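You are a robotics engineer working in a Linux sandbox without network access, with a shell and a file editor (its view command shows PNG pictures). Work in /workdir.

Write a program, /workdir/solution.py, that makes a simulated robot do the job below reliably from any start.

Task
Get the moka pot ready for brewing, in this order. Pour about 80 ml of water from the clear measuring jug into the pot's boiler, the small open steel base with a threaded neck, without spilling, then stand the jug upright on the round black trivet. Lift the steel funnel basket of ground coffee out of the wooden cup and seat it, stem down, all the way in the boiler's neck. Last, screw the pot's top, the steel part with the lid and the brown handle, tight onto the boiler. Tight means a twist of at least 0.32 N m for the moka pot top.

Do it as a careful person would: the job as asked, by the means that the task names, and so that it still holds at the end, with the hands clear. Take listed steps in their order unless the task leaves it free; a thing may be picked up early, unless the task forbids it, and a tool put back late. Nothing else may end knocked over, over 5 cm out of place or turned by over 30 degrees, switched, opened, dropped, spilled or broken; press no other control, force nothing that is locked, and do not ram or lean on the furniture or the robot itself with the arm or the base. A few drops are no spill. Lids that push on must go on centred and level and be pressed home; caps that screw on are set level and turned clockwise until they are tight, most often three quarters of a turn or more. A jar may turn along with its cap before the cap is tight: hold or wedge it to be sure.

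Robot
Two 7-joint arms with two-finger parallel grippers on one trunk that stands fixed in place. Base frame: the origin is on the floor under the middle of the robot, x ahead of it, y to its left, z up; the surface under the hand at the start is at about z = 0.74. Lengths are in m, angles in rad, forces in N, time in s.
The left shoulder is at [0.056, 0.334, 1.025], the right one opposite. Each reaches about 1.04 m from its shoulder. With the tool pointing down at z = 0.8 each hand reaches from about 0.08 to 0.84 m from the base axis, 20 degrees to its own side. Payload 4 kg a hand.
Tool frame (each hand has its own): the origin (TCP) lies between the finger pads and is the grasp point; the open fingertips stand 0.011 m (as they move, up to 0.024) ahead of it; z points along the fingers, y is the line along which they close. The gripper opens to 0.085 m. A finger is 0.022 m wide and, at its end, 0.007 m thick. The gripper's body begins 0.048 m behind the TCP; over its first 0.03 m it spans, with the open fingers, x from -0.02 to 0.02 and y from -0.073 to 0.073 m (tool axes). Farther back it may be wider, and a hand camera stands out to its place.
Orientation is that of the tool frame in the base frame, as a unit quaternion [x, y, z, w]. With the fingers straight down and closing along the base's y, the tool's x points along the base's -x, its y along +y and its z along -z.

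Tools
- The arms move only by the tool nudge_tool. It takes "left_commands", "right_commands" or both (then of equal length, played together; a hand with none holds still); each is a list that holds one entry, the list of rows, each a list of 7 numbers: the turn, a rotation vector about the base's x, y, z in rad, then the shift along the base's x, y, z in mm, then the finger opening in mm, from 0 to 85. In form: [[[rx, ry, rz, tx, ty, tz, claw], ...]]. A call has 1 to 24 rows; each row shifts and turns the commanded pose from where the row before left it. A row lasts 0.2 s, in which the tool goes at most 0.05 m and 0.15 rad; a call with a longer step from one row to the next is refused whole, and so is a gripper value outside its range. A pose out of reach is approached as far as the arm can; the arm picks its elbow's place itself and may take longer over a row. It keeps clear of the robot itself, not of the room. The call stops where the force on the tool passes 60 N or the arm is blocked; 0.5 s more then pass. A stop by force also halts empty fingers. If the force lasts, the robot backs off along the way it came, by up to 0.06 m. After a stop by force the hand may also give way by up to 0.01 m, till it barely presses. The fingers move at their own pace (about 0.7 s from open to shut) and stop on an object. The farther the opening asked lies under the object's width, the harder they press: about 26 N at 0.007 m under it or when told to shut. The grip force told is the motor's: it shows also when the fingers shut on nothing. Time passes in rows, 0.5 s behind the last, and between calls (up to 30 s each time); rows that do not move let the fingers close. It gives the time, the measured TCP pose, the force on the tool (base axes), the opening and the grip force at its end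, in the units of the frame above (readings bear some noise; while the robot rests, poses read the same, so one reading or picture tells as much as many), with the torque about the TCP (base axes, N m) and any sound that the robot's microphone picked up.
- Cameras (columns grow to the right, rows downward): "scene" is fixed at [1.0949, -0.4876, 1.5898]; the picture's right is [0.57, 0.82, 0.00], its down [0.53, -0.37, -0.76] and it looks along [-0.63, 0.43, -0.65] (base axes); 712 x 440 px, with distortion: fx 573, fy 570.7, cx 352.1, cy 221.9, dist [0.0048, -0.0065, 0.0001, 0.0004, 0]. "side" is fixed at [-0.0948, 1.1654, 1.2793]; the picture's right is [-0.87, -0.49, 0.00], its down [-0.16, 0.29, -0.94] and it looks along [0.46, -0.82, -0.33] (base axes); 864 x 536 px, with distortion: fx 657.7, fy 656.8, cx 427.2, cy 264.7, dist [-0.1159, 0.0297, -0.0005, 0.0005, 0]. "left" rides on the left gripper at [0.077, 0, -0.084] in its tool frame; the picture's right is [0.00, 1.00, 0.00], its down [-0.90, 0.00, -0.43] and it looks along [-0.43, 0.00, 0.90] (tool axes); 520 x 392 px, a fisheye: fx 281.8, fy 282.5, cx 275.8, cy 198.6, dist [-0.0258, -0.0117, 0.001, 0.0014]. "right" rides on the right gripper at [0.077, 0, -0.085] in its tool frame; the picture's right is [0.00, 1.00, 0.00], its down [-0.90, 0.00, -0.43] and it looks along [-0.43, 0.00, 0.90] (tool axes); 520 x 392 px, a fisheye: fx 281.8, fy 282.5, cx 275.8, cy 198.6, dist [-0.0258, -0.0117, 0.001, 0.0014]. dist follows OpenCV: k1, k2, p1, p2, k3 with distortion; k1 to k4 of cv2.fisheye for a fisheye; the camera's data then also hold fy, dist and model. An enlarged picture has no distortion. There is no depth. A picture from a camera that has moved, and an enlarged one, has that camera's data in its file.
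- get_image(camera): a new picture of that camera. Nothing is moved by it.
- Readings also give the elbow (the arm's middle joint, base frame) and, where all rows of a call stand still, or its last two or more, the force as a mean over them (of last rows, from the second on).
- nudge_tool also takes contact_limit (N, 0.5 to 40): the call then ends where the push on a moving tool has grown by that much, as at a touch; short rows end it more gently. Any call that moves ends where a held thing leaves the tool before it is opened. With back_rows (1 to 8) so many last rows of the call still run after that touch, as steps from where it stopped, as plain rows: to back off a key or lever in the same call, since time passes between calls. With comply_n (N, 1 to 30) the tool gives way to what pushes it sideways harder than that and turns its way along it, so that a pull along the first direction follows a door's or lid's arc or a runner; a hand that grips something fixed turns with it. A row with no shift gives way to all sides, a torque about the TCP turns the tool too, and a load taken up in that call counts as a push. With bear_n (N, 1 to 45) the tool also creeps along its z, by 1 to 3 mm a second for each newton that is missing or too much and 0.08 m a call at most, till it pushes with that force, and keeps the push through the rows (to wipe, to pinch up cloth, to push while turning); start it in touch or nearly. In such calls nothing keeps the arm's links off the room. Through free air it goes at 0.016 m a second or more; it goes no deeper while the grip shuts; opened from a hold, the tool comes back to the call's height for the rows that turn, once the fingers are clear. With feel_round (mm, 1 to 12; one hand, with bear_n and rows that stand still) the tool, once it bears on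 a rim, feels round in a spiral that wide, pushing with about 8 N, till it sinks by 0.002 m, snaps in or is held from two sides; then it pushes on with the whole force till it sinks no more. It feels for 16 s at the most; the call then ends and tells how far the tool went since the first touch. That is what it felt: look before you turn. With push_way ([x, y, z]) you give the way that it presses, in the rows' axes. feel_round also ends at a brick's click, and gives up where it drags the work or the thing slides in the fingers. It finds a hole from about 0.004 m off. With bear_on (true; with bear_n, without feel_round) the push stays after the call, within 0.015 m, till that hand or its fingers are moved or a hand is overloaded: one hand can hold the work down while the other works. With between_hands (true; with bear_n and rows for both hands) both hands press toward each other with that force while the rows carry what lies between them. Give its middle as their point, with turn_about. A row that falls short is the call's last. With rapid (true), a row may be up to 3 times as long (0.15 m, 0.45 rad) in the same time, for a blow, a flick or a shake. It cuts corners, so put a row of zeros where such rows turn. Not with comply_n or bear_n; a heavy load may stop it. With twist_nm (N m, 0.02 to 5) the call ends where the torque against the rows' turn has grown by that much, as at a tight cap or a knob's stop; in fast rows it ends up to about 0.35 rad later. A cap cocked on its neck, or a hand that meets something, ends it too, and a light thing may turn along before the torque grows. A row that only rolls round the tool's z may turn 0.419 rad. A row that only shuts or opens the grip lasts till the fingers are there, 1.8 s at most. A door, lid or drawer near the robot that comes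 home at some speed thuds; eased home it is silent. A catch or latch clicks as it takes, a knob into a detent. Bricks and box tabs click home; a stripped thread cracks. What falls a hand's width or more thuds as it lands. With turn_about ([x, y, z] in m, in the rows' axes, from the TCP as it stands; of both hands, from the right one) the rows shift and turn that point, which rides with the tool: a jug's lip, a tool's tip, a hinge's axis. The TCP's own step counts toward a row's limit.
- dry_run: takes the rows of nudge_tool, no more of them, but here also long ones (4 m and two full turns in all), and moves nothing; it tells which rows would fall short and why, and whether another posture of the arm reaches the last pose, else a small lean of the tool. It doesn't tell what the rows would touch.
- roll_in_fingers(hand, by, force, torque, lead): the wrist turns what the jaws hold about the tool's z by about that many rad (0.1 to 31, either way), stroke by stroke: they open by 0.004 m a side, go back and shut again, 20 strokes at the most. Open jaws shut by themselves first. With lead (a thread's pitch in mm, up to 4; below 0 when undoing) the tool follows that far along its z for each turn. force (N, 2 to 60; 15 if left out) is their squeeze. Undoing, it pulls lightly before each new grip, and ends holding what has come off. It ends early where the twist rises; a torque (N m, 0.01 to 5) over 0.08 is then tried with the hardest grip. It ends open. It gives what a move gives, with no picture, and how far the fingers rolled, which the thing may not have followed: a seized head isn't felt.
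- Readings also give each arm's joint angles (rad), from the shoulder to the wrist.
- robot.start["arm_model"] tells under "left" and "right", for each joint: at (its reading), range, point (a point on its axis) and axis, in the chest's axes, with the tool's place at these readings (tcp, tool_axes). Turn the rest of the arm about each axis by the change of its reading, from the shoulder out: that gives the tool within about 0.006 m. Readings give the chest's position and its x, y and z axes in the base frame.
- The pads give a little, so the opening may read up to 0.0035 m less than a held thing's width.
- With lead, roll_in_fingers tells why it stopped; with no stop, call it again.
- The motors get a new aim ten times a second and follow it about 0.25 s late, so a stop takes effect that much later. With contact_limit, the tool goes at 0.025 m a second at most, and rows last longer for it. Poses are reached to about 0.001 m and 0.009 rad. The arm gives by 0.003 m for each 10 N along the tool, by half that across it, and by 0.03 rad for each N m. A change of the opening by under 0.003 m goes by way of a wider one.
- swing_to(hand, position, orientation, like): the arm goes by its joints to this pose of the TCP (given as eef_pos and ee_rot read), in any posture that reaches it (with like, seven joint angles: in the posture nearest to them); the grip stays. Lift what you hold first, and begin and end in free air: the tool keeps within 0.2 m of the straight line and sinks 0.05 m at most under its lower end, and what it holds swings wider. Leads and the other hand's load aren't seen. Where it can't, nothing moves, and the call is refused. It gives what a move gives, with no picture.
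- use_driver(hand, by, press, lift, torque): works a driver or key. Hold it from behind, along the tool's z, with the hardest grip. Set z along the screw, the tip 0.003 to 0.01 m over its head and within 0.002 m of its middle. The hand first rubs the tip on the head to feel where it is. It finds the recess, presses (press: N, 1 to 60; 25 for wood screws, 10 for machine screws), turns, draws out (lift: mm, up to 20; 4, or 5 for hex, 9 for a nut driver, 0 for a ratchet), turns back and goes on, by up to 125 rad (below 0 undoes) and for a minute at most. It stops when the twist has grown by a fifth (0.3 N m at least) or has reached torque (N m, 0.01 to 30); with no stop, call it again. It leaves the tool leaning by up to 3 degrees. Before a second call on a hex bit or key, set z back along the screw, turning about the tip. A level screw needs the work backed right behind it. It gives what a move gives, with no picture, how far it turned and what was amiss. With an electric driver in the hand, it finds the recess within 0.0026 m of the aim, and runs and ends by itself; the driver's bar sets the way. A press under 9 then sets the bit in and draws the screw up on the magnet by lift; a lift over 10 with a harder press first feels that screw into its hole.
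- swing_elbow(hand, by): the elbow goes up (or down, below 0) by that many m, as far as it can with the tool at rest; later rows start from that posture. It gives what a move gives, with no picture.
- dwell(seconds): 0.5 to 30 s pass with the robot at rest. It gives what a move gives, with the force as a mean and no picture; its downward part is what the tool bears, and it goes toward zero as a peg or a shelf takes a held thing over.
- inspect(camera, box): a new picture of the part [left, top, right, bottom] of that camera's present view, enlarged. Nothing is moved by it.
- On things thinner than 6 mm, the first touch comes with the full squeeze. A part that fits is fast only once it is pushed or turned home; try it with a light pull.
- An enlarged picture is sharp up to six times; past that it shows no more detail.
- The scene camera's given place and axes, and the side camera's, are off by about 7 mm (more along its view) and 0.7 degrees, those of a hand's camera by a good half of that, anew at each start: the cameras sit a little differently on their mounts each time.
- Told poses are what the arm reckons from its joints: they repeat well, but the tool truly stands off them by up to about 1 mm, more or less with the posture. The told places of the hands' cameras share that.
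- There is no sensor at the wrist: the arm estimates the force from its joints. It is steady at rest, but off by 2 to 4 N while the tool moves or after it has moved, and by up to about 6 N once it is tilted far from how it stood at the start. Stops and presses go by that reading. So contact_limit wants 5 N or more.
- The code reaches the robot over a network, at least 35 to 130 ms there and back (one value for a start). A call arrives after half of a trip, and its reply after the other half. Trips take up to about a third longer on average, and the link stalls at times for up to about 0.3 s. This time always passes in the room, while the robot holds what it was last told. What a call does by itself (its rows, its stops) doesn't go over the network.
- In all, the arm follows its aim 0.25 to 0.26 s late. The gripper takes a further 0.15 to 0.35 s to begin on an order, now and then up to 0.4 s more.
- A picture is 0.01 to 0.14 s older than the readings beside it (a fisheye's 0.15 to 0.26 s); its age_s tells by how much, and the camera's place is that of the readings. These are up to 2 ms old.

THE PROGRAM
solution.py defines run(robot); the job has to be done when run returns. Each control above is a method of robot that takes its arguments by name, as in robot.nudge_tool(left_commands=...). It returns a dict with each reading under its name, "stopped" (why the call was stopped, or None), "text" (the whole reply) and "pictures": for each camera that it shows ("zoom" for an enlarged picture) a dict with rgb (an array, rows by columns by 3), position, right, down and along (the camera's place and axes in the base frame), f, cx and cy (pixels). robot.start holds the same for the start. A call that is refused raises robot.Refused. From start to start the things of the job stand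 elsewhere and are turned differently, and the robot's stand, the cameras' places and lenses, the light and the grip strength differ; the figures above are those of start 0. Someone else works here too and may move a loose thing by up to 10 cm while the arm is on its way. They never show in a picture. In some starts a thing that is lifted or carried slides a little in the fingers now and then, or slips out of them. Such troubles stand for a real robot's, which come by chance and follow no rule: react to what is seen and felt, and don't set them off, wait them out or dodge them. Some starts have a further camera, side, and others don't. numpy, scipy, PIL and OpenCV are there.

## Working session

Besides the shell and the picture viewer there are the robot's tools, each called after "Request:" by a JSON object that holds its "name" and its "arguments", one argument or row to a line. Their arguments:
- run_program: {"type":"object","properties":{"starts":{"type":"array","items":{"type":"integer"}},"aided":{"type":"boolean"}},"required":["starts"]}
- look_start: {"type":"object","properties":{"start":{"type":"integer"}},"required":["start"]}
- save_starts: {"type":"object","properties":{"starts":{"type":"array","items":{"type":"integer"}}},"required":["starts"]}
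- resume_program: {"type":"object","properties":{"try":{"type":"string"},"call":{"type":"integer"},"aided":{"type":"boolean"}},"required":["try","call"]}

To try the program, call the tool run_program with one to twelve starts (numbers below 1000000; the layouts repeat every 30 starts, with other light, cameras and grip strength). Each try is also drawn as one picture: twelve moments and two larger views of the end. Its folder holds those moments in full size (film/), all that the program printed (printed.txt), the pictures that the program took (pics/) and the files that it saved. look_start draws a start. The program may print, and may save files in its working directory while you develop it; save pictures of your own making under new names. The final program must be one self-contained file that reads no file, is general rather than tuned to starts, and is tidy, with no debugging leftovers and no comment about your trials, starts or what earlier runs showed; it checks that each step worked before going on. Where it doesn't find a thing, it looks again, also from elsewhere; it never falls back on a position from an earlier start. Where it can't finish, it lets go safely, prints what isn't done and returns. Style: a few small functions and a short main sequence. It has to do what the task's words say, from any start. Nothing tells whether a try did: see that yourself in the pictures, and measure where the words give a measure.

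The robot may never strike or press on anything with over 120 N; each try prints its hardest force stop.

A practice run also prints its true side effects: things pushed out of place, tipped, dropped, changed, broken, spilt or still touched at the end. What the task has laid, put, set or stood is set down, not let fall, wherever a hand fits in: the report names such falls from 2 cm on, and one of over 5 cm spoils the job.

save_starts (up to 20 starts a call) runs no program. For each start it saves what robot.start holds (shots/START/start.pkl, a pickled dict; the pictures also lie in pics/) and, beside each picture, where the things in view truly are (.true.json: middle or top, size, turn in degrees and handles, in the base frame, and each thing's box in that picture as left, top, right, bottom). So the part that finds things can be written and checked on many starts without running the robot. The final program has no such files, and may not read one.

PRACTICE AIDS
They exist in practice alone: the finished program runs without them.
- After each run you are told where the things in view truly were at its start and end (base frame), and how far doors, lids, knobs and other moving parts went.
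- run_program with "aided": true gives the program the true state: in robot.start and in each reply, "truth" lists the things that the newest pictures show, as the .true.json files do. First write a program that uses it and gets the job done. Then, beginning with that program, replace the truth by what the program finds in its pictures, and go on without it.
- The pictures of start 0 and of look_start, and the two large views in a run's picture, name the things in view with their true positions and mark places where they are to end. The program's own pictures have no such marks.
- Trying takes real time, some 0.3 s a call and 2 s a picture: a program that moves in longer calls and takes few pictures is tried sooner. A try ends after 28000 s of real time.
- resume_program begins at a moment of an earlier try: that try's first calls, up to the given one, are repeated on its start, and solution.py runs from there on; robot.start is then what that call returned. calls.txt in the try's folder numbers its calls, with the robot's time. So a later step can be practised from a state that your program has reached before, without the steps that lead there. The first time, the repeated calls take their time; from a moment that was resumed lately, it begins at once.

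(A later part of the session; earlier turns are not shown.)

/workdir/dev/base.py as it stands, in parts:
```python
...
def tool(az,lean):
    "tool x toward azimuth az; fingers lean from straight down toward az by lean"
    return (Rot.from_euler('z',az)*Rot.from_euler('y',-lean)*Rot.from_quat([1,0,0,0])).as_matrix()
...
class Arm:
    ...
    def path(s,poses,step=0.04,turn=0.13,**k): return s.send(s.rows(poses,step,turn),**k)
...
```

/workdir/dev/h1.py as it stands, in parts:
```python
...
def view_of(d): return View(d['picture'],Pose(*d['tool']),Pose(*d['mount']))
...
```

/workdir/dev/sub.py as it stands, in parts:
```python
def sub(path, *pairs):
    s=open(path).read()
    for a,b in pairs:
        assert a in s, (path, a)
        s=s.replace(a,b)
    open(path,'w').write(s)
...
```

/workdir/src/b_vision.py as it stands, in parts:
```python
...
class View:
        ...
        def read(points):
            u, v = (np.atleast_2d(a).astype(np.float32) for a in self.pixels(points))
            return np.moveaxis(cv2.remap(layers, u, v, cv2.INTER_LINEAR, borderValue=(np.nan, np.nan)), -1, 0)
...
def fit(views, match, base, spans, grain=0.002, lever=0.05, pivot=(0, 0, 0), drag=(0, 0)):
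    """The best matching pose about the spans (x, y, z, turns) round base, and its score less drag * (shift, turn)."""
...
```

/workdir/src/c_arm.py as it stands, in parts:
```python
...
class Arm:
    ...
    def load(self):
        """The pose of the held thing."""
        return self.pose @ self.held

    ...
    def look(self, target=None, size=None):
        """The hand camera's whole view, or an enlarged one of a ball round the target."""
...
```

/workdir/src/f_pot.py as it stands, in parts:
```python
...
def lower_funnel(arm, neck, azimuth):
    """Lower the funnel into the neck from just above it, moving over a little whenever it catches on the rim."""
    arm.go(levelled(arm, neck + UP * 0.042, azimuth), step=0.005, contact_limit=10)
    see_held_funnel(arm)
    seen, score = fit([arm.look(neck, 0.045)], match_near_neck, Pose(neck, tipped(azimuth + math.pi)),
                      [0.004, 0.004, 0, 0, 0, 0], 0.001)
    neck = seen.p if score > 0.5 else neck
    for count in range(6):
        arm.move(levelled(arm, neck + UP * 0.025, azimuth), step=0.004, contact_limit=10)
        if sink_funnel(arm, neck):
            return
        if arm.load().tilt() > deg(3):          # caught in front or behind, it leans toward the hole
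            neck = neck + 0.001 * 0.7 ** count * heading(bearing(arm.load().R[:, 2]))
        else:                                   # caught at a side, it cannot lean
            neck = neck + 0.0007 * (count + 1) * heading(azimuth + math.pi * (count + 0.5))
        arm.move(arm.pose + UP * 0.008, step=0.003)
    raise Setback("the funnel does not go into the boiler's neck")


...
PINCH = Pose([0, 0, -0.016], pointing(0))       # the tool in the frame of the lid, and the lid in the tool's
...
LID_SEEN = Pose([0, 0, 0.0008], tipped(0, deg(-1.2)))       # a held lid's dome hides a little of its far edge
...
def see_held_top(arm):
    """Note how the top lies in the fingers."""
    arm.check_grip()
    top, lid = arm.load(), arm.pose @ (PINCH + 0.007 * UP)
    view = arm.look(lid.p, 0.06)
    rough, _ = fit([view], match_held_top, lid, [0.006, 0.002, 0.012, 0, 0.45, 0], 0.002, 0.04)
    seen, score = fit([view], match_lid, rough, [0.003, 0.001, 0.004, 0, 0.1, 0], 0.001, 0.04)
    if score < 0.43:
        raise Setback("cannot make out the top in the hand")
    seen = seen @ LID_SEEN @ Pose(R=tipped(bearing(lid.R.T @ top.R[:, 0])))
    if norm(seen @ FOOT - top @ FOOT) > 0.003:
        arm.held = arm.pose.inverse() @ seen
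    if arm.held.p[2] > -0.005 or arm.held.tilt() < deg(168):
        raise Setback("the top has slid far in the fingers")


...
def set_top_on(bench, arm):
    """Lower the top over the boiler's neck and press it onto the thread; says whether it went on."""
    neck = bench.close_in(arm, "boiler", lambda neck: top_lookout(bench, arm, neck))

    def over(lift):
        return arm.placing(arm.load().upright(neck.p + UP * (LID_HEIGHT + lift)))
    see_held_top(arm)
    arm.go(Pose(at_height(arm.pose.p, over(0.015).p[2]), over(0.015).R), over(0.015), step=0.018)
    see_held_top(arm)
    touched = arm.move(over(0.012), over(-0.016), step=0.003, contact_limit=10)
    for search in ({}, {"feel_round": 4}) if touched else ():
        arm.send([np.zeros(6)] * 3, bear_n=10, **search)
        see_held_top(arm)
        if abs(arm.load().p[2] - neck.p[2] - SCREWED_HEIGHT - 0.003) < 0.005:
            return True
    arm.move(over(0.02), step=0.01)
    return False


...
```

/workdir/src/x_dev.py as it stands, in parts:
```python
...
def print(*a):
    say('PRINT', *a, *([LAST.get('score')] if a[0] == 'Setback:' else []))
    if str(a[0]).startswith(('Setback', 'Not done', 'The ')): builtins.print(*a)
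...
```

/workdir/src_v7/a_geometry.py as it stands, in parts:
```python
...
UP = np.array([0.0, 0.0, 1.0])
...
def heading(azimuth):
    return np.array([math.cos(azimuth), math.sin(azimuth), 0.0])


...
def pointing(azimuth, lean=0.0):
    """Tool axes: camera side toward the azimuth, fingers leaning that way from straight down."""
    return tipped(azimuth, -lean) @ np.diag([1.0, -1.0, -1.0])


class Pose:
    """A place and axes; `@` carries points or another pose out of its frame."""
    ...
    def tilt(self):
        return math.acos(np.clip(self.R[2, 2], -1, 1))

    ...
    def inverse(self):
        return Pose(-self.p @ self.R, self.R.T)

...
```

View /tmp/m.png

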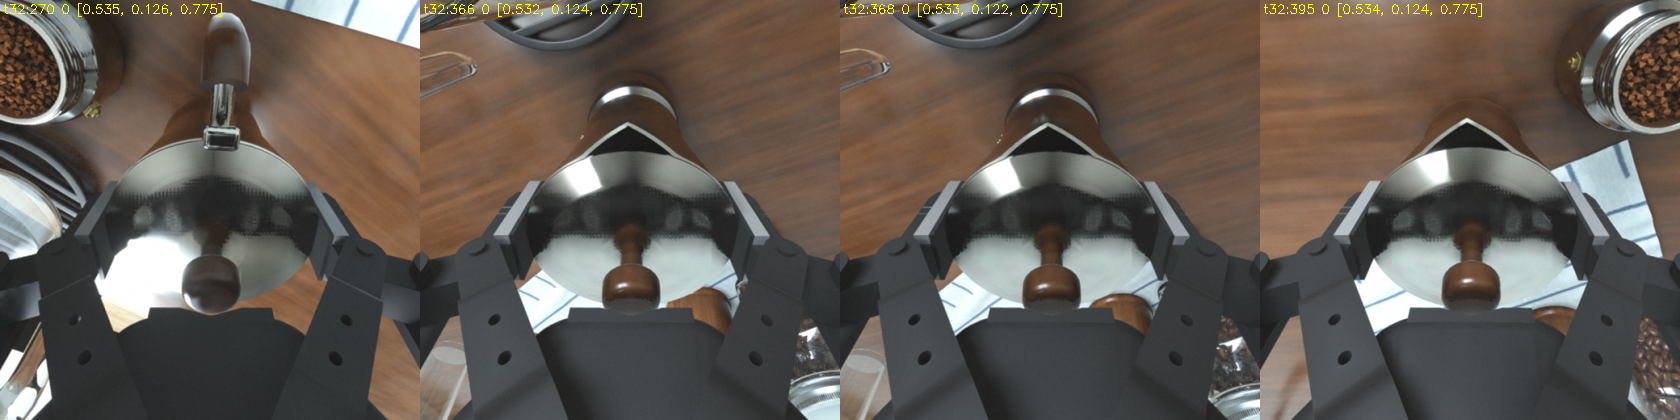

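```bash
cd /workdir && cat > dev/k7.py <<'EOF'
from h1 import *
import pickle
exec(open('src/e_jug.py').read()); exec(open('src/f_pot.py').read())
D=pickle.load(open('/tmp/tops.pkl','rb'))
def old(view,tool):
    lid=tool@(PINCH+0.007*UP)
    rough,s0=fit([view], match_held_top, lid, [0.006, 0.002, 0.012, 0, 0.45, 0], 0.002, 0.04)
    return (*fit([view], match_lid, rough, [0.003, 0.001, 0.004, 0, 0.1, 0], 0.001, 0.04),s0)
def wide(view,tool):
    lid=tool@(PINCH+0.014*UP)
    rough,s0=fit([view], match_held_top, lid, [0.006, 0.002, 0.018, 0, 0.45, 0], 0.002, 0.04)
    return (*fit([view], match_lid, rough, [0.003, 0.001, 0.004, 0, 0.1, 0], 0.001, 0.04),s0)
def knob(view,tool):
    lid=tool@(PINCH+0.014*UP)
    rough,s0=fit([view], match_held_top, lid, [0.006, 0.002, 0.018, 0, 0.45, 0], 0.002, 0.04)
    return (rough,s0,s0)
res=[]
for d in D:
    v=view_of(d); tool=Pose(*d['tool']); t=d['truth']['moka pot top']; l=d['truth']['moka pot lid']
    row=[]
    for f in (old,wide,knob):
        s,sc,s0=f(v,tool); s=s@LID_SEEN; e=(s@[0,0,0.004]-l['centre'])@tool.R*1000
        row+=[sc,s0,*e,math.degrees(s.tilt())-t['tilt'],(tool.inverse()@s.p)[2]*1000]
    res.append(row); r=np.array(row).reshape(3,7)
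    if r[0,0]<0.5 or np.abs(r[:,2:5]).max()>3 or np.abs(r[:,5]).max()>3: print(d['run'],d['n'],'t',t['tilt'],' | '.join(f'{x[0]:.2f} {x[1]:.2f} {x[2:5].round(0)} {x[5]:.0f} z{x[6]:.0f}' for x in r))
res=np.array(res).reshape(-1,3,7); np.set_printoptions(precision=2); print(np.median(res,0)); print(np.percentile(np.abs(res-np.median(res,0)),90,axis=0))
EOF
python dev/k7.py
```

```text
045_start304 198 t 0 0.65 0.55 [1. 0. 0.] 0 z-15 | 0.65 0.55 [1. 0. 0.] 0 z-15 | 0.55 0.55 [-1. -0.  3.] 3 z-12
045_start304 202 t 0 0.63 0.54 [0. 0. 0.] 1 z-15 | 0.63 0.54 [0. 0. 0.] 1 z-15 | 0.54 0.54 [-2. -0.  3.] 4 z-13
045_start304 207 t 0 0.66 0.56 [-1.  0. -0.] 1 z-15 | 0.66 0.56 [-1.  0. -0.] 1 z-15 | 0.56 0.56 [-2. -0.  2.] 3 z-13
045_start312 209 t 0 0.59 0.45 [ 1.  1. -1.] 0 z-17 | 0.59 0.45 [ 1.  1. -1.] 0 z-17 | 0.45 0.45 [-2.  1.  4.] 4 z-13
045_start312 212 t 0 0.59 0.45 [1. 1. 0.] 0 z-17 | 0.59 0.45 [1. 1. 0.] 0 z-17 | 0.45 0.45 [-0.  1.  3.] 4 z-14
045_start312 214 t 0 0.60 0.46 [ 0.  1. -1.] 1 z-17 | 0.60 0.46 [ 0.  1. -1.] 1 z-17 | 0.46 0.46 [-2.  1.  3.] 4 z-13
045_start313 209 t 1 0.62 0.59 [ 0. -1.  1.] 0 z-14 | 0.62 0.59 [ 0. -1.  1.] 0 z-14 | 0.59 0.59 [-1. -1.  3.] 3 z-12
045_start316 197 t 0 0.59 0.47 [1. 0. 1.] 1 z-15 | 0.59 0.47 [1. 0. 1.] 1 z-15 | 0.47 0.47 [-1. -0.  3.] 4 z-13
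045_start316 201 t 0 0.56 0.47 [ 1.  0. -0.] 0 z-16 | 0.56 0.47 [ 1.  0. -0.] 0 z-16 | 0.47 0.47 [-2.  0.  3.] 3 z-13
045_start316 203 t 0 0.49 0.46 [-2.  1.  3.] 3 z-14 | 0.50 0.46 [ 1. -1. -1.] 1 z-18 | 0.46 0.46 [-3.  0.  4.] 8 z-13
045_start316 206 t 2 0.47 0.54 [ 0. -0. -1.] -1 z-17 | 0.47 0.54 [ 0. -0. -1.] -1 z-17 | 0.54 0.54 [-1.  0.  2.] 2 z-14
045_start316 208 t 4 0.48 0.52 [-1. -1.  1.] -0 z-17 | 0.48 0.52 [-1. -1.  1.] -0 z-17 | 0.52 0.52 [-1. -0.  3.] 2 z-15
045_start317 208 t 0 0.57 0.54 [-1. -0.  1.] 0 z-14 | 0.57 0.54 [-1. -0.  1.] 0 z-14 | 0.54 0.54 [-2. -0.  4.] 3 z-11
045_start317 212 t 0 0.59 0.54 [-1. -0.  1.] 1 z-14 | 0.59 0.54 [-1. -0.  1.] 1 z-14 | 0.54 0.54 [-3. -0.  3.] 5 z-11
045_start317 214 t 0 0.63 0.54 [-1. -0.  1.] 0 z-14 | 0.63 0.54 [-1. -0.  1.] 0 z-14 | 0.54 0.54 [-2.  0.  3.] 3 z-12
045_start317 217 t 0 0.64 0.54 [-1. -1.  1.] 0 z-14 | 0.64 0.54 [-1. -1.  1.] 0 z-14 | 0.54 0.54 [-2. -0.  4.] 3 z-12
045_start317 219 t 0 0.59 0.51 [-1. -0.  0.] 1 z-15 | 0.60 0.52 [-1. -0.  0.] 1 z-15 | 0.52 0.52 [-3.  0.  4.] 3 z-12
045_start318 207 t 0 0.58 0.52 [ 1.  1. -1.] 0 z-16 | 0.58 0.52 [ 1.  1. -1.] 0 z-16 | 0.52 0.52 [-1.  1.  3.] 4 z-12
045_start319 206 t 0 0.64 0.56 [-0.  1.  2.] 1 z-13 | 0.64 0.57 [-0.  1.  2.] 1 z-13 | 0.57 0.57 [-2.  0.  5.] 3 z-11
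045_start319 210 t 0 0.64 0.57 [0. 1. 2.] 1 z-13 | 0.64 0.57 [0. 1. 2.] 1 z-13 | 0.57 0.57 [-1.  1.  4.] 4 z-11
045_start319 212 t 0 0.64 0.57 [-0.  1.  2.] 1 z-13 | 0.64 0.57 [-0.  1.  2.] 1 z-13 | 0.57 0.57 [-2.  1.  4.] 3 z-11
045_start319 217 t 2 0.45 0.45 [-1.  1.  4.] -0 z-14 | 0.45 0.45 [-1.  1.  4.] -0 z-14 | 0.45 0.45 [-2.  2.  4.] 0 z-13
048_start314 273 t 0 0.61 0.54 [ 0. -1. -2.] 1 z-17 | 0.61 0.54 [ 0. -1. -2.] 1 z-17 | 0.54 0.54 [-1. -1.  1.] 4 z-15
048_start32 255 t 0 0.47 0.51 [ 0. -1.  1.] 0 z-15 | 0.47 0.51 [ 0. -1.  1.] 0 z-15 | 0.51 0.51 [-0. -1.  2.] 0 z-14
054_start301 222 t 1 0.63 0.58 [-1.  0.  3.] -0 z-13 | 0.63 0.58 [-1.  0.  3.] -0 z-13 | 0.58 0.58 [-1.  0.  3.] 1 z-13
054_start301 224 t 1 0.63 0.57 [-0. -0.  3.] -1 z-13 | 0.63 0.57 [-0. -0.  3.] -1 z-13 | 0.57 0.57 [-0. -0.  3.] 0 z-13
054_start301 227 t 7 0.50 0.44 [-1. -1.  2.] 1 z-17 | 0.50 0.44 [-1. -1.  2.] 1 z-17 | 0.44 0.44 [-1. -0.  3.] -0 z-15
054_start308 226 t 0 0.64 0.57 [ 2. -0.  1.] 1 z-15 | 0.64 0.51 [ 2. -0.  1.] 1 z-15 | 0.51 0.51 [-0. -0.  4.] 4 z-12
054_start314 218 t 0 0.61 0.57 [ 1.  0. -2.] 0 z-16 | 0.61 0.57 [ 1.  0. -2.] 0 z-16 | 0.57 0.57 [-0.  0.  1.] 3 z-13
054_start314 224 t 5 0.50 0.47 [-0. -1.  1.] -3 z-11 | 0.51 0.47 [ 1. -0. -3.] 1 z-15 | 0.47 0.47 [-0.  1. -0.] 4 z-12
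054_start314 227 t 4 0.52 0.48 [ 1.  0. -4.] -2 z-16 | 0.52 0.48 [ 1.  0. -4.] -2 z-16 | 0.48 0.48 [-1.  1. -0.] 3 z-12
054_start314 258 t 1 0.49 0.51 [ 1.  1. -2.] 0 z-17 | 0.49 0.51 [ 1.  1. -2.] 0 z-17 | 0.51 0.51 [1. 1. 0.] 2 z-15
054_start32 213 t 2 0.38 0.26 [21. -1. -1.] 20 z5 | 0.63 0.33 [-1. -0.  3.] -0 z10 | 0.33 0.33 [10. -1.  1.] 10 z8
054_start32 216 t 2 0.38 0.26 [21. -1. -1.] 20 z6 | 0.62 0.32 [-1. -0.  4.] 0 z10 | 0.32 0.32 [10. -1.  1.] 8 z7
054_start32 266 t 0 0.54 0.51 [-1.  1.  2.] 2 z-13 | 0.54 0.51 [-1.  1.  2.] 2 z-13 | 0.51 0.51 [-2.  1.  3.] 3 z-11
054_start32 270 t 0 0.45 0.48 [-1.  0.  3.] 2 z-12 | 0.46 0.47 [-0. -0.  1.] 1 z-13 | 0.47 0.47 [-1.  0.  4.] 4 z-11
054_start32 272 t 2 0.48 0.48 [-0. -0.  1.] 0 z-14 | 0.48 0.48 [-0. -0.  1.] 0 z-14 | 0.48 0.48 [-2.  0.  3.] 2 z-12
054_start32 298 t 0 0.49 0.48 [-1.  1.  1.] 1 z-15 | 0.49 0.48 [-1.  1.  1.] 1 z-15 | 0.48 0.48 [-1.  1.  1.] 0 z-15
054_start32 302 t 0 0.47 0.47 [-1.  1.  1.] 1 z-15 | 0.47 0.47 [-1.  1.  1.] 1 z-15 | 0.47 0.47 [-2.  1.  2.] 1 z-14
054_start32 327 t 0 0.48 0.48 [-1.  1.  1.] 1 z-14 | 0.48 0.49 [-1.  1.  1.] 1 z-14 | 0.49 0.49 [-2.  1.  3.] 4 z-13
054_start32 331 t 0 0.49 0.48 [-1.  1.  1.] 1 z-14 | 0.49 0.48 [-1.  1.  1.] 1 z-14 | 0.48 0.48 [-1.  1.  2.] 0 z-14
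054_start32 333 t 0 0.50 0.49 [-1.  1.  1.] 1 z-14 | 0.50 0.50 [-1.  1.  2.] 1 z-14 | 0.50 0.50 [-1.  1.  3.] 2 z-12
054_start32 361 t 1 0.48 0.49 [-0.  2. -1.] -0 z-16 | 0.48 0.49 [-0.  2. -1.] -0 z-16 | 0.49 0.49 [-0.  1.  1.] 0 z-14
054_start32 363 t 0 0.49 0.49 [ 0.  1. -0.] 3 z-15 | 0.49 0.49 [ 0.  1. -0.] 3 z-15 | 0.49 0.49 [0. 1. 1.] 1 z-14
054_start32 366 t 0 0.46 0.49 [-1.  2.  1.] 2 z-15 | 0.46 0.49 [-1.  2.  1.] 2 z-15 | 0.49 0.49 [-0.  1.  2.] 1 z-14
054_start32 368 t 0 0.41 0.48 [0. 1. 2.] 3 z-14 | 0.41 0.48 [0. 1. 2.] 3 z-14 | 0.48 0.48 [0. 1. 2.] 3 z-14
054_start32 371 t 0 0.42 0.48 [0. 1. 2.] 3 z-14 | 0.42 0.48 [0. 1. 2.] 3 z-14 | 0.48 0.48 [0. 1. 2.] 3 z-14
054_start32 395 t 0 0.38 0.43 [ 0.  1. 10.] 17 z-6 | 0.38 0.43 [ 0.  1. 10.] 17 z-6 | 0.43 0.43 [0. 1. 6.] 13 z-10
054_start32 398 t 0 0.39 0.44 [ 0.  1. 10.] 18 z-6 | 0.39 0.44 [ 0.  1. 10.] 18 z-6 | 0.44 0.44 [0. 1. 6.] 13 z-10
054_start32 418 t 0 0.48 0.40 [  3.   1. -11.] 14 z-27 | 0.45 0.50 [-0.  1.  0.] 0 z-15 | 0.50 0.50 [0. 1. 1.] 1 z-15
054_start32 422 t 0 0.48 0.41 [  2.   1. -11.] 14 z-27 | 0.46 0.49 [-1.  1.  1.] 0 z-15 | 0.49 0.49 [-1.  1.  1.] 1 z-14
054_start322 257 t 1 0.62 0.51 [ 1. -1.  0.] -0 z-15 | 0.62 0.51 [ 1. -1.  0.] -0 z-15 | 0.51 0.51 [-1. -0.  3.] 3 z-12
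054_start329 268 t 11 0.51 0.41 [-2. -0.  6.] 2 z9 | 0.54 0.39 [ 0. -2.  1.] -1 z4 | 0.39 0.39 [ 0. -2.  1.] -2 z4
054_start329 332 t 0 0.40 0.40 [-0.  2.  0.] 2 z-22 | 0.40 0.41 [-0.  2.  0.] 2 z-22 | 0.41 0.41 [-2.  1.  2.] 0 z-20
054_start330 211 t 0 0.63 0.54 [ 0. -1. -0.] 1 z-15 | 0.63 0.54 [ 0. -1. -0.] 1 z-15 | 0.54 0.54 [-1. -1.  2.] 4 z-12
054_start330 261 t 0 0.54 0.46 [ 0. -1.  2.] 1 z-14 | 0.54 0.47 [ 0. -1.  2.] 1 z-14 | 0.47 0.47 [-0. -0.  4.] 2 z-12
054_start330 267 t 2 0.57 0.44 [ 0. -2.  1.] -1 z-14 | 0.57 0.44 [ 0. -2.  1.] -1 z-14 | 0.44 0.44 [-2. -1.  4.] 3 z-11
054_start47 216 t 0 0.63 0.54 [ 0.  0. -0.] 1 z-14 | 0.63 0.54 [ 0.  0. -0.] 1 z-14 | 0.54 0.54 [-1.  1.  2.] 5 z-12
[[  0.61   0.54   0.04   0.24   0.73   0.53 -14.55]
 [  0.61   0.54   0.03   0.21   0.73   0.46 -14.55]
 [  0.54   0.54  -0.36   0.29   1.57   1.   -13.8 ]]
[[0.13 0.1  1.36 1.28 2.04 2.09 2.91]
 [0.13 0.09 1.21 1.24 2.03 1.29 2.57]
 [0.09 0.09 1.44 1.23 2.   3.   2.88]]
```

```bash
cd /workdir && python - <<'EOF'
import re
s=open('dev/k7.py').read()
a=s.index('def old'); b=s.index('res=[]')
s=s[:a]+'''def make(d1,d2):
    def f(view,tool):
        lid=tool@(PINCH+0.014*UP)
        rough,s0=fit([view], match_held_top, lid, [0.006, 0.002, 0.018, 0, 0.45, 0], 0.002, 0.04, drag=(0,d1))
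        return (*fit([view], match_lid, rough, [0.003, 0.001, 0.004, 0, 0.1, 0], 0.001, 0.04, drag=(0,d2)),s0)
    return f
old,wide,knob=make(0.15,0),make(0.3,0),make(0.5,0)
'''+s[b:]
s=s.replace('if r[0,0]<0.5 or np.abs(r[:,2:5]).max()>3 or np.abs(r[:,5]).max()>3:','if r[0,0]<0.44 or np.abs(r[:,2:5]).max()>3.5 or np.abs(r[:,5]).max()>2.5 or t["tilt"]>4:')
open('dev/k8.py','w').write(s)
EOF
python dev/k8.py
```

```text
045_start316 203 t 0 0.49 0.44 [-2.  1.  3.] 3 z-14 | 0.50 0.42 [ 1. -1. -1.] 1 z-18 | 0.50 0.44 [ 1. -1. -1.] 1 z-18
045_start319 217 t 2 0.46 0.44 [-2.  1.  4.] 0 z-14 | 0.46 0.44 [-2.  1.  4.] 0 z-14 | 0.46 0.43 [-2.  1.  5.] 1 z-12
054_start301 227 t 7 0.50 0.43 [-0. -2.  1.] -2 z-18 | 0.50 0.41 [-0. -2.  1.] -2 z-18 | 0.50 0.38 [-0. -2.  1.] -2 z-18
054_start314 224 t 5 0.48 0.45 [-1. -0.  2.] -1 z-10 | 0.48 0.45 [-1. -0.  2.] -1 z-10 | 0.48 0.45 [-1. -0.  2.] -1 z-10
054_start314 227 t 4 0.52 0.45 [ 1.  0. -4.] -2 z-16 | 0.50 0.45 [-1. -0.  1.] -2 z-11 | 0.50 0.45 [-3. -3.  1.] -1 z-11
054_start32 213 t 2 0.36 0.30 [12. -2. -1.] 8 z6 | 0.36 0.26 [13. -1. -3.] 5 z3 | 0.36 0.24 [13. -1. -3.] 5 z3
054_start32 216 t 2 0.35 0.29 [13. -2. -4.] 4 z3 | 0.35 0.26 [13. -1. -3.] 5 z4 | 0.35 0.25 [13. -1. -3.] 5 z4
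054_start32 363 t 0 0.49 0.48 [ 0.  1. -0.] 3 z-15 | 0.49 0.48 [ 0.  1. -0.] 3 z-15 | 0.49 0.47 [ 0.  1. -0.] 3 z-15
054_start32 368 t 0 0.41 0.47 [0. 1. 2.] 3 z-14 | 0.41 0.47 [0. 1. 2.] 3 z-14 | 0.41 0.46 [0. 1. 2.] 3 z-14
054_start32 371 t 0 0.42 0.47 [0. 1. 2.] 3 z-14 | 0.42 0.47 [0. 1. 2.] 3 z-14 | 0.42 0.46 [0. 1. 2.] 3 z-14
054_start32 395 t 0 0.42 0.45 [-1.  2. -2.] 2 z-17 | 0.42 0.44 [-0.  2. -2.] 2 z-17 | 0.42 0.43 [-0.  2. -2.] 2 z-17
054_start32 398 t 0 0.42 0.45 [-1.  2. -2.] 2 z-17 | 0.42 0.45 [-1.  2. -2.] 2 z-17 | 0.42 0.44 [-0.  2. -2.] 2 z-17
054_start329 268 t 11 0.54 0.37 [ 0. -2.  1.] -1 z4 | 0.54 0.34 [ 0. -2.  1.] -1 z4 | 0.52 0.38 [ 1. -3.  1.] -1 z4
054_start329 271 t 11 0.54 0.36 [ 0. -2.  1.] -2 z4 | 0.54 0.34 [ 0. -2.  1.] -2 z4 | 0.54 0.39 [ 0. -2.  1.] -1 z4
054_start329 332 t 0 0.40 0.40 [-0.  2.  0.] 2 z-22 | 0.40 0.40 [-0.  2.  0.] 2 z-22 | 0.40 0.39 [ 0.  2. -0.] 3 z-22
054_start330 238 t 29 0.77 0.54 [-1. -0.  2.] -2 z3 | 0.77 0.45 [-1. -0.  2.] -1 z3 | 0.77 0.36 [-1. -0.  2.] -1 z3
054_start330 239 t 29 0.77 0.55 [-1. -0.  2.] -2 z3 | 0.77 0.45 [-1. -0.  2.] -2 z3 | 0.77 0.36 [-1. -0.  2.] -2 z3
[[  0.6    0.54   0.03   0.22   0.66   0.47 -14.58]
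 [  0.6    0.53   0.03   0.21   0.66   0.46 -14.58]
 [  0.6    0.53   0.03   0.21   0.65   0.46 -14.59]]
[[0.14 0.09 1.36 1.31 2.04 1.8  2.47]
 [0.14 0.09 1.26 1.3  1.96 1.78 2.63]
 [0.14 0.09 1.36 1.39 1.95 1.45 2.67]]
```

```bash
cd /workdir && python - <<'EOF'
import sys; sys.path.insert(0,'dev')
from sub import *
sub('src/f_pot.py',
 ('arm.pose @ (PINCH + 0.007 * UP)\n    view = arm.look(lid.p, 0.06)','arm.pose @ (PINCH + 0.014 * UP)\n    view = arm.look(lid @ (0.007 * UP), 0.06)'),
 ('[0.006, 0.002, 0.012, 0, 0.45, 0], 0.002, 0.04)','[0.006, 0.002, 0.018, 0, 0.45, 0], 0.002, 0.04, drag=(0, 0.15))'),
 ('    if score < 0.43:\n','    if score < 0.33:\n'),
 ('over(0.012), over(-0.016)','over(0.012), over(-0.022)'),
 ('    neck = seen.p if score > 0.5 else neck\n','    neck = seen.p if score > 0.5 else neck\n    asides = iter(0.0007 * np.array([1, -2, 3, -4, 5, -6]))\n'),
 ('neck + 0.0007 * (count + 1) * heading(azimuth + math.pi * (count + 0.5))','neck + next(asides) * heading(azimuth + math.pi / 2)'))
EOF
./build.sh; python - <<'EOF'
exec(open('/workdir/src/a_geometry.py').read())
PINCH = Pose([0, 0, -0.016], pointing(0))
print((PINCH+0.007*UP).p, (PINCH+0.014*UP)@(0.007*UP))
EOF
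```

```text
[ 0.     0.    -0.009] [ 0.     0.    -0.009]
```

Request:
{"name": "run_program", "arguments": {
  "starts": [301,310,318,329,320,32,303,322,306,313],
  "aided": true
}}

```text
start 301: the program ran to its end; ended at 380 s after 236 calls; force stops 0; side effects: none; picture: runs/057_start301/film.png
truly, at the start (base frame, m): measuring jug middle [0.395, -0.369, 0.812], turned -100.0 degrees; moka boiler middle [0.35, -0.203, 0.771], turned 118.0 degrees; trivet top [0.346, 0.363, 0.754], turned -147.0 degrees; coffee funnel basket middle [0.792, 0.054, 0.8], turned -33.0 degrees; moka boiler neck top [0.352, -0.206, 0.746], turned -116.0 degrees; steel measuring spoon middle [0.587, -0.383, 0.743], turned 75.0 degrees; moka pot lid middle [0.58, -0.2, 0.836], turned to -0.0 degrees (shut 0.0, open 112.0); teaspoon middle [0.645, -0.49, 0.747], turned -80.0 degrees; frother switch middle [0.575, -0.61, 0.769], slid to 0.0 (shut 0.0, open 0.008); battery milk frother middle [0.575, -0.599, 0.753], turned -90.0 degrees; espresso cup middle [0.73, -0.47, 0.768], turned -120.0 degrees; moka pot top middle [0.58, -0.181, 0.787], turned -90.0 degrees; tall tumbler middle [0.76, -0.36, 0.798], turned -90.0 degrees; steel milk jug middle [0.76, -0.6, 0.795], turned -130.0 degrees; frother whisk middle [0.575, -0.73, 0.753], turned to -0.0 degrees (shut 0.0, open 360.0); trivet middle [0.346, 0.363, 0.747], turned -147.0 degrees
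truly, at the end (base frame, m): measuring jug middle [0.334, 0.355, 0.827], turned -156.0 degrees; moka boiler middle [0.361, -0.2, 0.771], turned 50.0 degrees; trivet top [0.346, 0.363, 0.754], turned -147.0 degrees; coffee funnel basket middle [0.359, -0.202, 0.775], turned -85.0 degrees; moka boiler neck top [0.359, -0.202, 0.746], turned 177.0 degrees
truly, parts that move: moka pot lid turns from 0 (shut) to 112 (open) degrees: -0 at the start, -0 to -0 on the way, -0 at the end; frother switch slides from 0 (shut) to 8 (open) mm: 0 at the start, 0 to 0 on the way, 0 at the end; frother whisk turns from 0 (shut) to 360 (open) degrees: -0 at the start, -0 to -0 on the way, -0 at the end; mill crank turns from 0 (shut) to 360 (open) degrees: -0 at the start, -0 to -0 on the way, -0 at the end
The boiler holds about 83 ml of water.
The moka pot is ready.

start 310: the program ran to its end; ended at 484 s after 246 calls; force stops 0; side effects: spilled 9 ml or g; something was spilt; picture: runs/057_start310/film.png
truly, at the start (base frame, m): measuring jug middle [0.355, -0.396, 0.812], turned 47.0 degrees; moka boiler middle [0.269, -0.08, 0.771], turned 167.0 degrees; trivet top [0.486, 0.391, 0.754], turned 107.0 degrees; coffee funnel basket middle [0.742, 0.054, 0.8], turned -33.0 degrees; moka boiler neck top [0.272, -0.081, 0.746], turned -66.0 degrees; moka pot lid middle [0.53, -0.2, 0.836], turned to -0.0 degrees (shut 0.0, open 112.0); moka pot top middle [0.53, -0.181, 0.787], turned -90.0 degrees; steel measuring spoon middle [0.537, -0.382, 0.743], turned 75.0 degrees; jar lid middle [0.731, 0.158, 0.863], turned 8.0 degrees; tall tumbler middle [0.71, -0.36, 0.798], turned -90.0 degrees; coffee bean jar middle [0.731, 0.158, 0.805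], turned 8.0 degrees; trivet middle [0.486, 0.391, 0.747], turned 107.0 degrees; espresso cup middle [0.68, -0.47, 0.768], turned -120.0 degrees; teaspoon middle [0.595, -0.49, 0.747], turned -80.0 degrees
truly, at the end (base frame, m): measuring jug middle [0.475, 0.384, 0.827], turned -179.0 degrees; moka boiler middle [0.269, -0.08, 0.771], turned 167.0 degrees; trivet top [0.486, 0.391, 0.754], turned 107.0 degrees; coffee funnel basket middle [0.48, -0.097, 0.759], turned -41.0 degrees; moka boiler neck top [0.272, -0.081, 0.746], turned -66.0 degrees; frother switch middle [0.525, -0.61, 0.769], slid to 0.0 (shut 0.0, open 0.008)
truly, parts that move: moka pot lid turns from 0 (shut) to 112 (open) degrees: -0 at the start, -0 to -0 on the way, -0 at the end; frother switch slides from 0 (shut) to 8 (open) mm: 0 at the start, 0 to 0 on the way, 0 at the end; frother whisk turns from 0 (shut) to 360 (open) degrees: -0 at the start, -0 to -0 on the way, -0 at the end; mill crank turns from 0 (shut) to 360 (open) degrees: -0 at the start, -0 to -0 on the way, -0 at the end
The boiler holds about 74 ml of water.
Setback: the funnel has slipped out of the fingers
Setback: lost sight of the funnel
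Setback: could not find the funnel
Setback: could not find the funnel
Setback: could not find the funnel
Not done: seating the funnel in the boiler, screwing the top on

start 318: the program ran to its end; ended at 384 s after 245 calls; force stops 0; side effects: none; picture: runs/057_start318/film.png
truly, at the start (base frame, m): measuring jug middle [0.326, -0.367, 0.812], turned 77.0 degrees; moka boiler middle [0.308, -0.15, 0.771], turned 5.0 degrees; trivet top [0.342, 0.202, 0.754], turned -112.0 degrees; coffee funnel basket middle [0.792, 0.054, 0.8], turned -33.0 degrees; moka boiler neck top [0.305, -0.15, 0.746], turned 132.0 degrees; moka pot lid middle [0.58, -0.2, 0.836], turned to -0.0 degrees (shut 0.0, open 112.0); trivet middle [0.342, 0.202, 0.747], turned -112.0 degrees; steel measuring spoon middle [0.587, -0.383, 0.743], turned 75.0 degrees; moka pot top middle [0.58, -0.181, 0.787], turned -90.0 degrees; jar lid middle [0.781, 0.158, 0.863], turned 8.0 degrees; frother switch middle [0.575, -0.61, 0.769], slid to 0.0 (shut 0.0, open 0.008); battery milk frother middle [0.575, -0.599, 0.753], turned -90.0 degrees; teaspoon middle [0.645, -0.49, 0.747], turned -80.0 degrees
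truly, at the end (base frame, m): measuring jug middle [0.327, 0.203, 0.827], turned -145.0 degrees; moka boiler middle [0.316, -0.15, 0.771], turned -46.0 degrees; trivet top [0.342, 0.202, 0.754], turned -112.0 degrees; coffee funnel basket middle [0.314, -0.147, 0.775], turned -54.0 degrees; moka boiler neck top [0.314, -0.147, 0.746], turned 80.0 degrees
truly, parts that move: moka pot lid turns from 0 (shut) to 112 (open) degrees: -0 at the start, -0 to -0 on the way, -0 at the end; frother switch slides from 0 (shut) to 8 (open) mm: 0 at the start, 0 to 0 on the way, 0 at the end; mill crank turns from 0 (shut) to 360 (open) degrees: -0 at the start, -0 to -0 on the way, -0 at the end
The boiler holds about 80 ml of water.
The moka pot is ready.

start 329: the program ran to its end; ended at 547 s after 273 calls; force stops 0; side effects: water jug tipped; spilled 180 ml or g; water jug was dropped, not set down; something was spilt; picture: runs/057_start329/film.png
truly, at the start (base frame, m): measuring jug middle [0.434, -0.223, 0.812], turned 22.0 degrees; moka boiler middle [0.367, 0.195, 0.771], turned -160.0 degrees; trivet top [0.527, 0.509, 0.754], turned -99.0 degrees; coffee funnel basket middle [0.842, 0.154, 0.8], turned -33.0 degrees; moka boiler neck top [0.37, 0.196, 0.746], turned -34.0 degrees; moka pot lid middle [0.63, -0.1, 0.836], turned to -0.0 degrees (shut 0.0, open 112.0); trivet middle [0.527, 0.509, 0.747], turned -99.0 degrees; moka pot top middle [0.63, -0.081, 0.787], turned -90.0 degrees; jar lid middle [0.831, 0.258, 0.863], turned 8.0 degrees
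truly, at the end (base frame, m): measuring jug middle [0.164, 0.311, 0.048], turned 22.0 degrees; moka boiler middle [0.367, 0.195, 0.771], turned -160.0 degrees; trivet top [0.527, 0.509, 0.754], turned -99.0 degrees; coffee funnel basket middle [0.842, 0.154, 0.8], turned -33.0 degrees; moka boiler neck top [0.37, 0.196, 0.746], turned -34.0 degrees
truly, parts that move: moka pot lid turns from 0 (shut) to 112 (open) degrees: -0 at the start, -0 to -0 on the way, -0 at the end; frother switch slides from 0 (shut) to 8 (open) mm: 0 at the start, 0 to 0 on the way, 0 at the end; frother whisk turns from 0 (shut) to 360 (open) degrees: -0 at the start, -0 to -0 on the way, -0 at the end
The boiler holds about 81 ml of water.
Setback: the jug does not come to stand
Setback: the jug does not come to stand
Setback: the jug does not come to stand
Setback: the jug does not come to stand
Setback: the jug does not come to stand
Setback: the jug does not come to stand
Setback: the jug does not come to stand
Setback: the jug does not come to stand
Setback: the work has slipped out of the fingers
Not done: standing the jug on the trivet, seating the funnel in the boiler, screwing the top on

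start 320: the program ran to its end; ended at 294 s after 196 calls; force stops 0; side effects: water jug tipped; spilled 201 ml or g; water jug was dropped, not set down; something was spilt; picture: runs/057_start320/film.png
truly, at the start (base frame, m): measuring jug middle [0.412, -0.278, 0.812], turned -10.0 degrees; moka boiler middle [0.417, -0.015, 0.771], turned -4.0 degrees; trivet top [0.35, 0.446, 0.754], turned -87.0 degrees; coffee funnel basket middle [0.792, 0.104, 0.8], turned -33.0 degrees; moka boiler neck top [0.414, -0.015, 0.746], turned 123.0 degrees; moka pot lid middle [0.58, -0.15, 0.836], turned to -0.0 degrees (shut 0.0, open 112.0); moka pot top middle [0.58, -0.131, 0.787], turned -90.0 degrees; steel measuring spoon middle [0.587, -0.333, 0.743], turned 75.0 degrees; trivet middle [0.35, 0.446, 0.747], turned -87.0 degrees; jar lid middle [0.781, 0.208, 0.863], turned 8.0 degrees
truly, at the end (base frame, m): measuring jug middle [0.445, -0.353, 0.788], turned -26.0 degrees; moka boiler middle [0.417, -0.015, 0.771], turned -4.0 degrees; trivet top [0.35, 0.446, 0.754], turned -87.0 degrees; coffee funnel basket middle [0.792, 0.104, 0.8], turned -33.0 degrees; moka boiler neck top [0.414, -0.015, 0.746], turned 123.0 degrees
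truly, parts that move: moka pot lid turns from 0 (shut) to 112 (open) degrees: -0 at the start, -0 to -0 on the way, -0 at the end; frother switch slides from 0 (shut) to 8 (open) mm: 0 at the start, 0 to 0 on the way, 0 at the end; frother whisk turns from 0 (shut) to 360 (open) degrees: -0 at the start, -0 to -0 on the way, -0 at the end
The boiler holds about 75 ml of water.
Setback: the right hand does not get where it should (the way is out of reach)
Setback: the right hand does not get where it should (the way is out of reach)
Setback: the right hand does not get where it should (out of reach)
Setback: the right hand does not get where it should (the way is out of reach)
Setback: the right hand does not get where it should (the way is out of reach)
Setback: the right hand does not get where it should (out of reach)
Setback: the right hand does not get where it should (the way is out of reach)
Setback: the right hand does not get where it should (out of reach)
Not done: standing the jug on the trivet, seating the funnel in the boiler, screwing the top on

start 32: the program ran to its end; ended at 394 s after 262 calls; force stops 0; side effects: none; picture: runs/057_start32/film.png
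truly, at the start (base frame, m): measuring jug middle [0.444, -0.148, 0.812], turned -172.0 degrees; moka boiler middle [0.535, 0.122, 0.771], turned -100.0 degrees; trivet top [0.393, 0.114, 0.754], turned -93.0 degrees; coffee funnel basket middle [0.842, 0.104, 0.8], turned -33.0 degrees; moka boiler neck top [0.536, 0.125, 0.746], turned 26.0 degrees; moka pot lid middle [0.63, -0.15, 0.836], turned to -0.0 degrees (shut 0.0, open 112.0); moka pot top middle [0.63, -0.131, 0.787], turned -90.0 degrees; trivet middle [0.393, 0.114, 0.747], turned -93.0 degrees
truly, at the end (base frame, m): measuring jug middle [0.367, 0.108, 0.827], turned -144.0 degrees; moka boiler middle [0.541, 0.139, 0.771], turned 170.0 degrees; trivet top [0.393, 0.114, 0.754], turned -93.0 degrees; coffee funnel basket middle [0.544, 0.139, 0.775], turned -88.0 degrees; moka boiler neck top [0.545, 0.139, 0.746], turned -63.0 degrees
truly, parts that move: moka pot lid turns from 0 (shut) to 112 (open) degrees: -0 at the start, -0 to -0 on the way, -0 at the end; frother switch slides from 0 (shut) to 8 (open) mm: 0 at the start, 0 to 0 on the way, 0 at the end; mill crank turns from 0 (shut) to 360 (open) degrees: -0 at the start, -0 to -0 on the way, -0 at the end
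The boiler holds about 78 ml of water.
Setback: lost sight of the boiler
The moka pot is ready.

start 303: the program ran to its end; ended at 391 s after 244 calls; force stops 0; side effects: none; picture: runs/057_start303/film.png
truly, at the start (base frame, m): measuring jug middle [0.355, -0.287, 0.812], turned -89.0 degrees; moka boiler middle [0.393, 0.151, 0.771], turned -171.0 degrees; trivet top [0.296, 0.363, 0.754], turned -95.0 degrees; coffee funnel basket middle [0.742, 0.154, 0.8], turned -33.0 degrees; moka boiler neck top [0.396, 0.152, 0.746], turned -45.0 degrees; moka pot lid middle [0.53, -0.1, 0.836], turned to -0.0 degrees (shut 0.0, open 112.0); moka pot top middle [0.53, -0.081, 0.787], turned -90.0 degrees; steel measuring spoon middle [0.537, -0.282, 0.743], turned 75.0 degrees; trivet middle [0.296, 0.363, 0.747], turned -95.0 degrees; tall tumbler middle [0.71, -0.26, 0.798], turned -90.0 degrees; jar lid middle [0.731, 0.258, 0.863], turned 8.0 degrees
truly, at the end (base frame, m): measuring jug middle [0.282, 0.358, 0.827], turned -153.0 degrees; moka boiler middle [0.404, 0.161, 0.771], turned 72.0 degrees; trivet top [0.296, 0.363, 0.754], turned -95.0 degrees; coffee funnel basket middle [0.404, 0.158, 0.775], turned -117.0 degrees; moka boiler neck top [0.403, 0.158, 0.746], turned -161.0 degrees
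truly, parts that move: moka pot lid turns from 0 (shut) to 112 (open) degrees: -0 at the start, -0 to -0 on the way, -0 at the end; frother switch slides from 0 (shut) to 8 (open) mm: 0 at the start, 0 to 0 on the way, 0 at the end; frother whisk turns from 0 (shut) to 360 (open) degrees: -0 at the start, -0 to -0 on the way, -0 at the end; mill crank turns from 0 (shut) to 360 (open) degrees: -0 at the start, -0 to -0 on the way, -0 at the end
The boiler holds about 77 ml of water.
The moka pot is ready.

start 322: the program ran to its end; ended at 559 s after 375 calls; force stops 0; side effects: moka top tipped; picture: runs/057_start322/film.png
truly, at the start (base frame, m): measuring jug middle [0.378, -0.39, 0.812], turned 44.0 degrees; moka boiler middle [0.345, 0.198, 0.771], turned 145.0 degrees; trivet top [0.442, 0.459, 0.754], turned -114.0 degrees; coffee funnel basket middle [0.792, 0.154, 0.8], turned -33.0 degrees; moka boiler neck top [0.348, 0.196, 0.746], turned -88.0 degrees; moka pot lid middle [0.58, -0.1, 0.836], turned to -0.0 degrees (shut 0.0, open 112.0); moka pot top middle [0.58, -0.081, 0.787], turned -90.0 degrees; trivet middle [0.442, 0.459, 0.747], turned -114.0 degrees; jar lid middle [0.781, 0.258, 0.863], turned 8.0 degrees; steel measuring spoon middle [0.587, -0.282, 0.743], turned 75.0 degrees
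truly, at the end (base frame, m): measuring jug middle [0.428, 0.464, 0.827], turned 151.0 degrees; moka boiler middle [0.345, 0.198, 0.771], turned 145.0 degrees; trivet top [0.442, 0.459, 0.754], turned -114.0 degrees; coffee funnel basket middle [0.349, 0.196, 0.775], turned -7.0 degrees; moka boiler neck top [0.348, 0.196, 0.746], turned -88.0 degrees
truly, parts that move: moka pot lid turns from 0 (shut) to 112 (open) degrees: -0 at the start, -0 to 38.7 on the way, 38.7 at the end; frother whisk turns from 0 (shut) to 360 (open) degrees: -0 at the start, -0 to -0 on the way, -0 at the end; mill crank turns from 0 (shut) to 360 (open) degrees: -0 at the start, -0 to -0 on the way, -0 at the end
The boiler holds about 77 ml of water.
Setback: the top has slipped out of the fingers
Setback: the top has slipped out of the fingers
Setback: lost sight of the top
Setback: could not find the top
Setback: could not find the top
Setback: could not find the top
Not done: screwing the top on

start 306: the program ran to its end; ended at 533 s after 305 calls; force stops 0; side effects: none; picture: runs/057_start306/film.png
truly, at the start (base frame, m): measuring jug middle [0.409, -0.455, 0.812], turned -24.0 degrees; moka boiler middle [0.379, -0.085, 0.771], turned 106.0 degrees; trivet top [0.418, 0.17, 0.754], turned 85.0 degrees; coffee funnel basket middle [0.792, 0.104, 0.8], turned -33.0 degrees; moka boiler neck top [0.38, -0.088, 0.746], turned -127.0 degrees; trivet middle [0.418, 0.17, 0.747], turned 85.0 degrees; moka pot lid middle [0.58, -0.15, 0.836], turned to -0.0 degrees (shut 0.0, open 112.0); moka pot top middle [0.58, -0.131, 0.787], turned -90.0 degrees; steel measuring spoon middle [0.587, -0.333, 0.743], turned 75.0 degrees; jar lid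 middle [0.781, 0.208, 0.863], turned 8.0 degrees; frother switch middle [0.575, -0.56, 0.769], slid to 0.0 (shut 0.0, open 0.008); teaspoon middle [0.645, -0.44, 0.747], turned -80.0 degrees; battery milk frother middle [0.575, -0.549, 0.753], turned -90.0 degrees
truly, at the end (base frame, m): measuring jug middle [0.403, 0.17, 0.827], turned 178.0 degrees; moka boiler middle [0.348, -0.112, 0.771], turned 118.0 degrees; trivet top [0.418, 0.17, 0.754], turned 85.0 degrees; coffee funnel basket middle [0.349, -0.116, 0.775], turned 6.0 degrees; moka boiler neck top [0.35, -0.115, 0.746], turned -115.0 degrees
truly, parts that move: moka pot lid turns from 0 (shut) to 112 (open) degrees: -0 at the start, -0 to -0 on the way, -0 at the end; frother switch slides from 0 (shut) to 8 (open) mm: 0 at the start, 0 to 0 on the way, 0 at the end; frother whisk turns from 0 (shut) to 360 (open) degrees: -0 at the start, -0 to -0 on the way, -0 at the end; hot plate dial turns from -170 (shut) to 0 (open) degrees: -170 at the start, -170 to -170 on the way, -170 at the end; mill crank turns from 0 (shut) to 360 (open) degrees: -0 at the start, -0 to -0 on the way, -0 at the end
The boiler holds about 75 ml of water.
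Setback: the funnel does not go into the boiler's neck
Setback: lost sight of the funnel
Setback: the funnel is not in the fingers
Setback: the funnel is not in the fingers
Setback: lost sight of the funnel
Setback: lost sight of the funnel
Setback: lost sight of the funnel
Setback: lost sight of the funnel
Not done: seating the funnel in the boiler, screwing the top on

start 313: the program ran to its end; ended at 397 s after 237 calls; force stops 0; side effects: none; picture: runs/057_start313/film.png
truly, at the start (base frame, m): measuring jug middle [0.487, -0.456, 0.812], turned -54.0 degrees; moka boiler middle [0.4, 0.042, 0.771], turned -28.0 degrees; trivet top [0.46, 0.214, 0.754], turned -109.0 degrees; coffee funnel basket middle [0.842, 0.154, 0.8], turned -33.0 degrees; moka boiler neck top [0.397, 0.044, 0.746], turned 98.0 degrees; moka pot lid middle [0.63, -0.1, 0.836], turned to -0.0 degrees (shut 0.0, open 112.0); trivet middle [0.46, 0.214, 0.747], turned -109.0 degrees; moka pot top middle [0.63, -0.081, 0.787], turned -90.0 degrees
truly, at the end (base frame, m): measuring jug middle [0.447, 0.226, 0.827], turned 140.0 degrees; moka boiler middle [0.409, 0.046, 0.771], turned -101.0 degrees; trivet top [0.46, 0.214, 0.754], turned -109.0 degrees; coffee funnel basket middle [0.409, 0.049, 0.775], turned -69.0 degrees; moka boiler neck top [0.41, 0.05, 0.746], turned 26.0 degrees
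truly, parts that move: moka pot lid turns from 0 (shut) to 112 (open) degrees: -0 at the start, -0 to -0 on the way, -0 at the end; frother switch slides from 0 (shut) to 8 (open) mm: 0 at the start, 0 to 0 on the way, 0 at the end; frother whisk turns from 0 (shut) to 360 (open) degrees: -0 at the start, -0 to -0 on the way, -0 at the end; hot plate dial turns from -170 (shut) to 0 (open) degrees: -170 at the start, -170 to -170 on the way, -170 at the end; mill crank turns from 0 (shut) to 360 (open) degrees: -0 at the start, -0 to -0 on the way, -0 at the end
The boiler holds about 77 ml of water.
The moka pot is ready.
```

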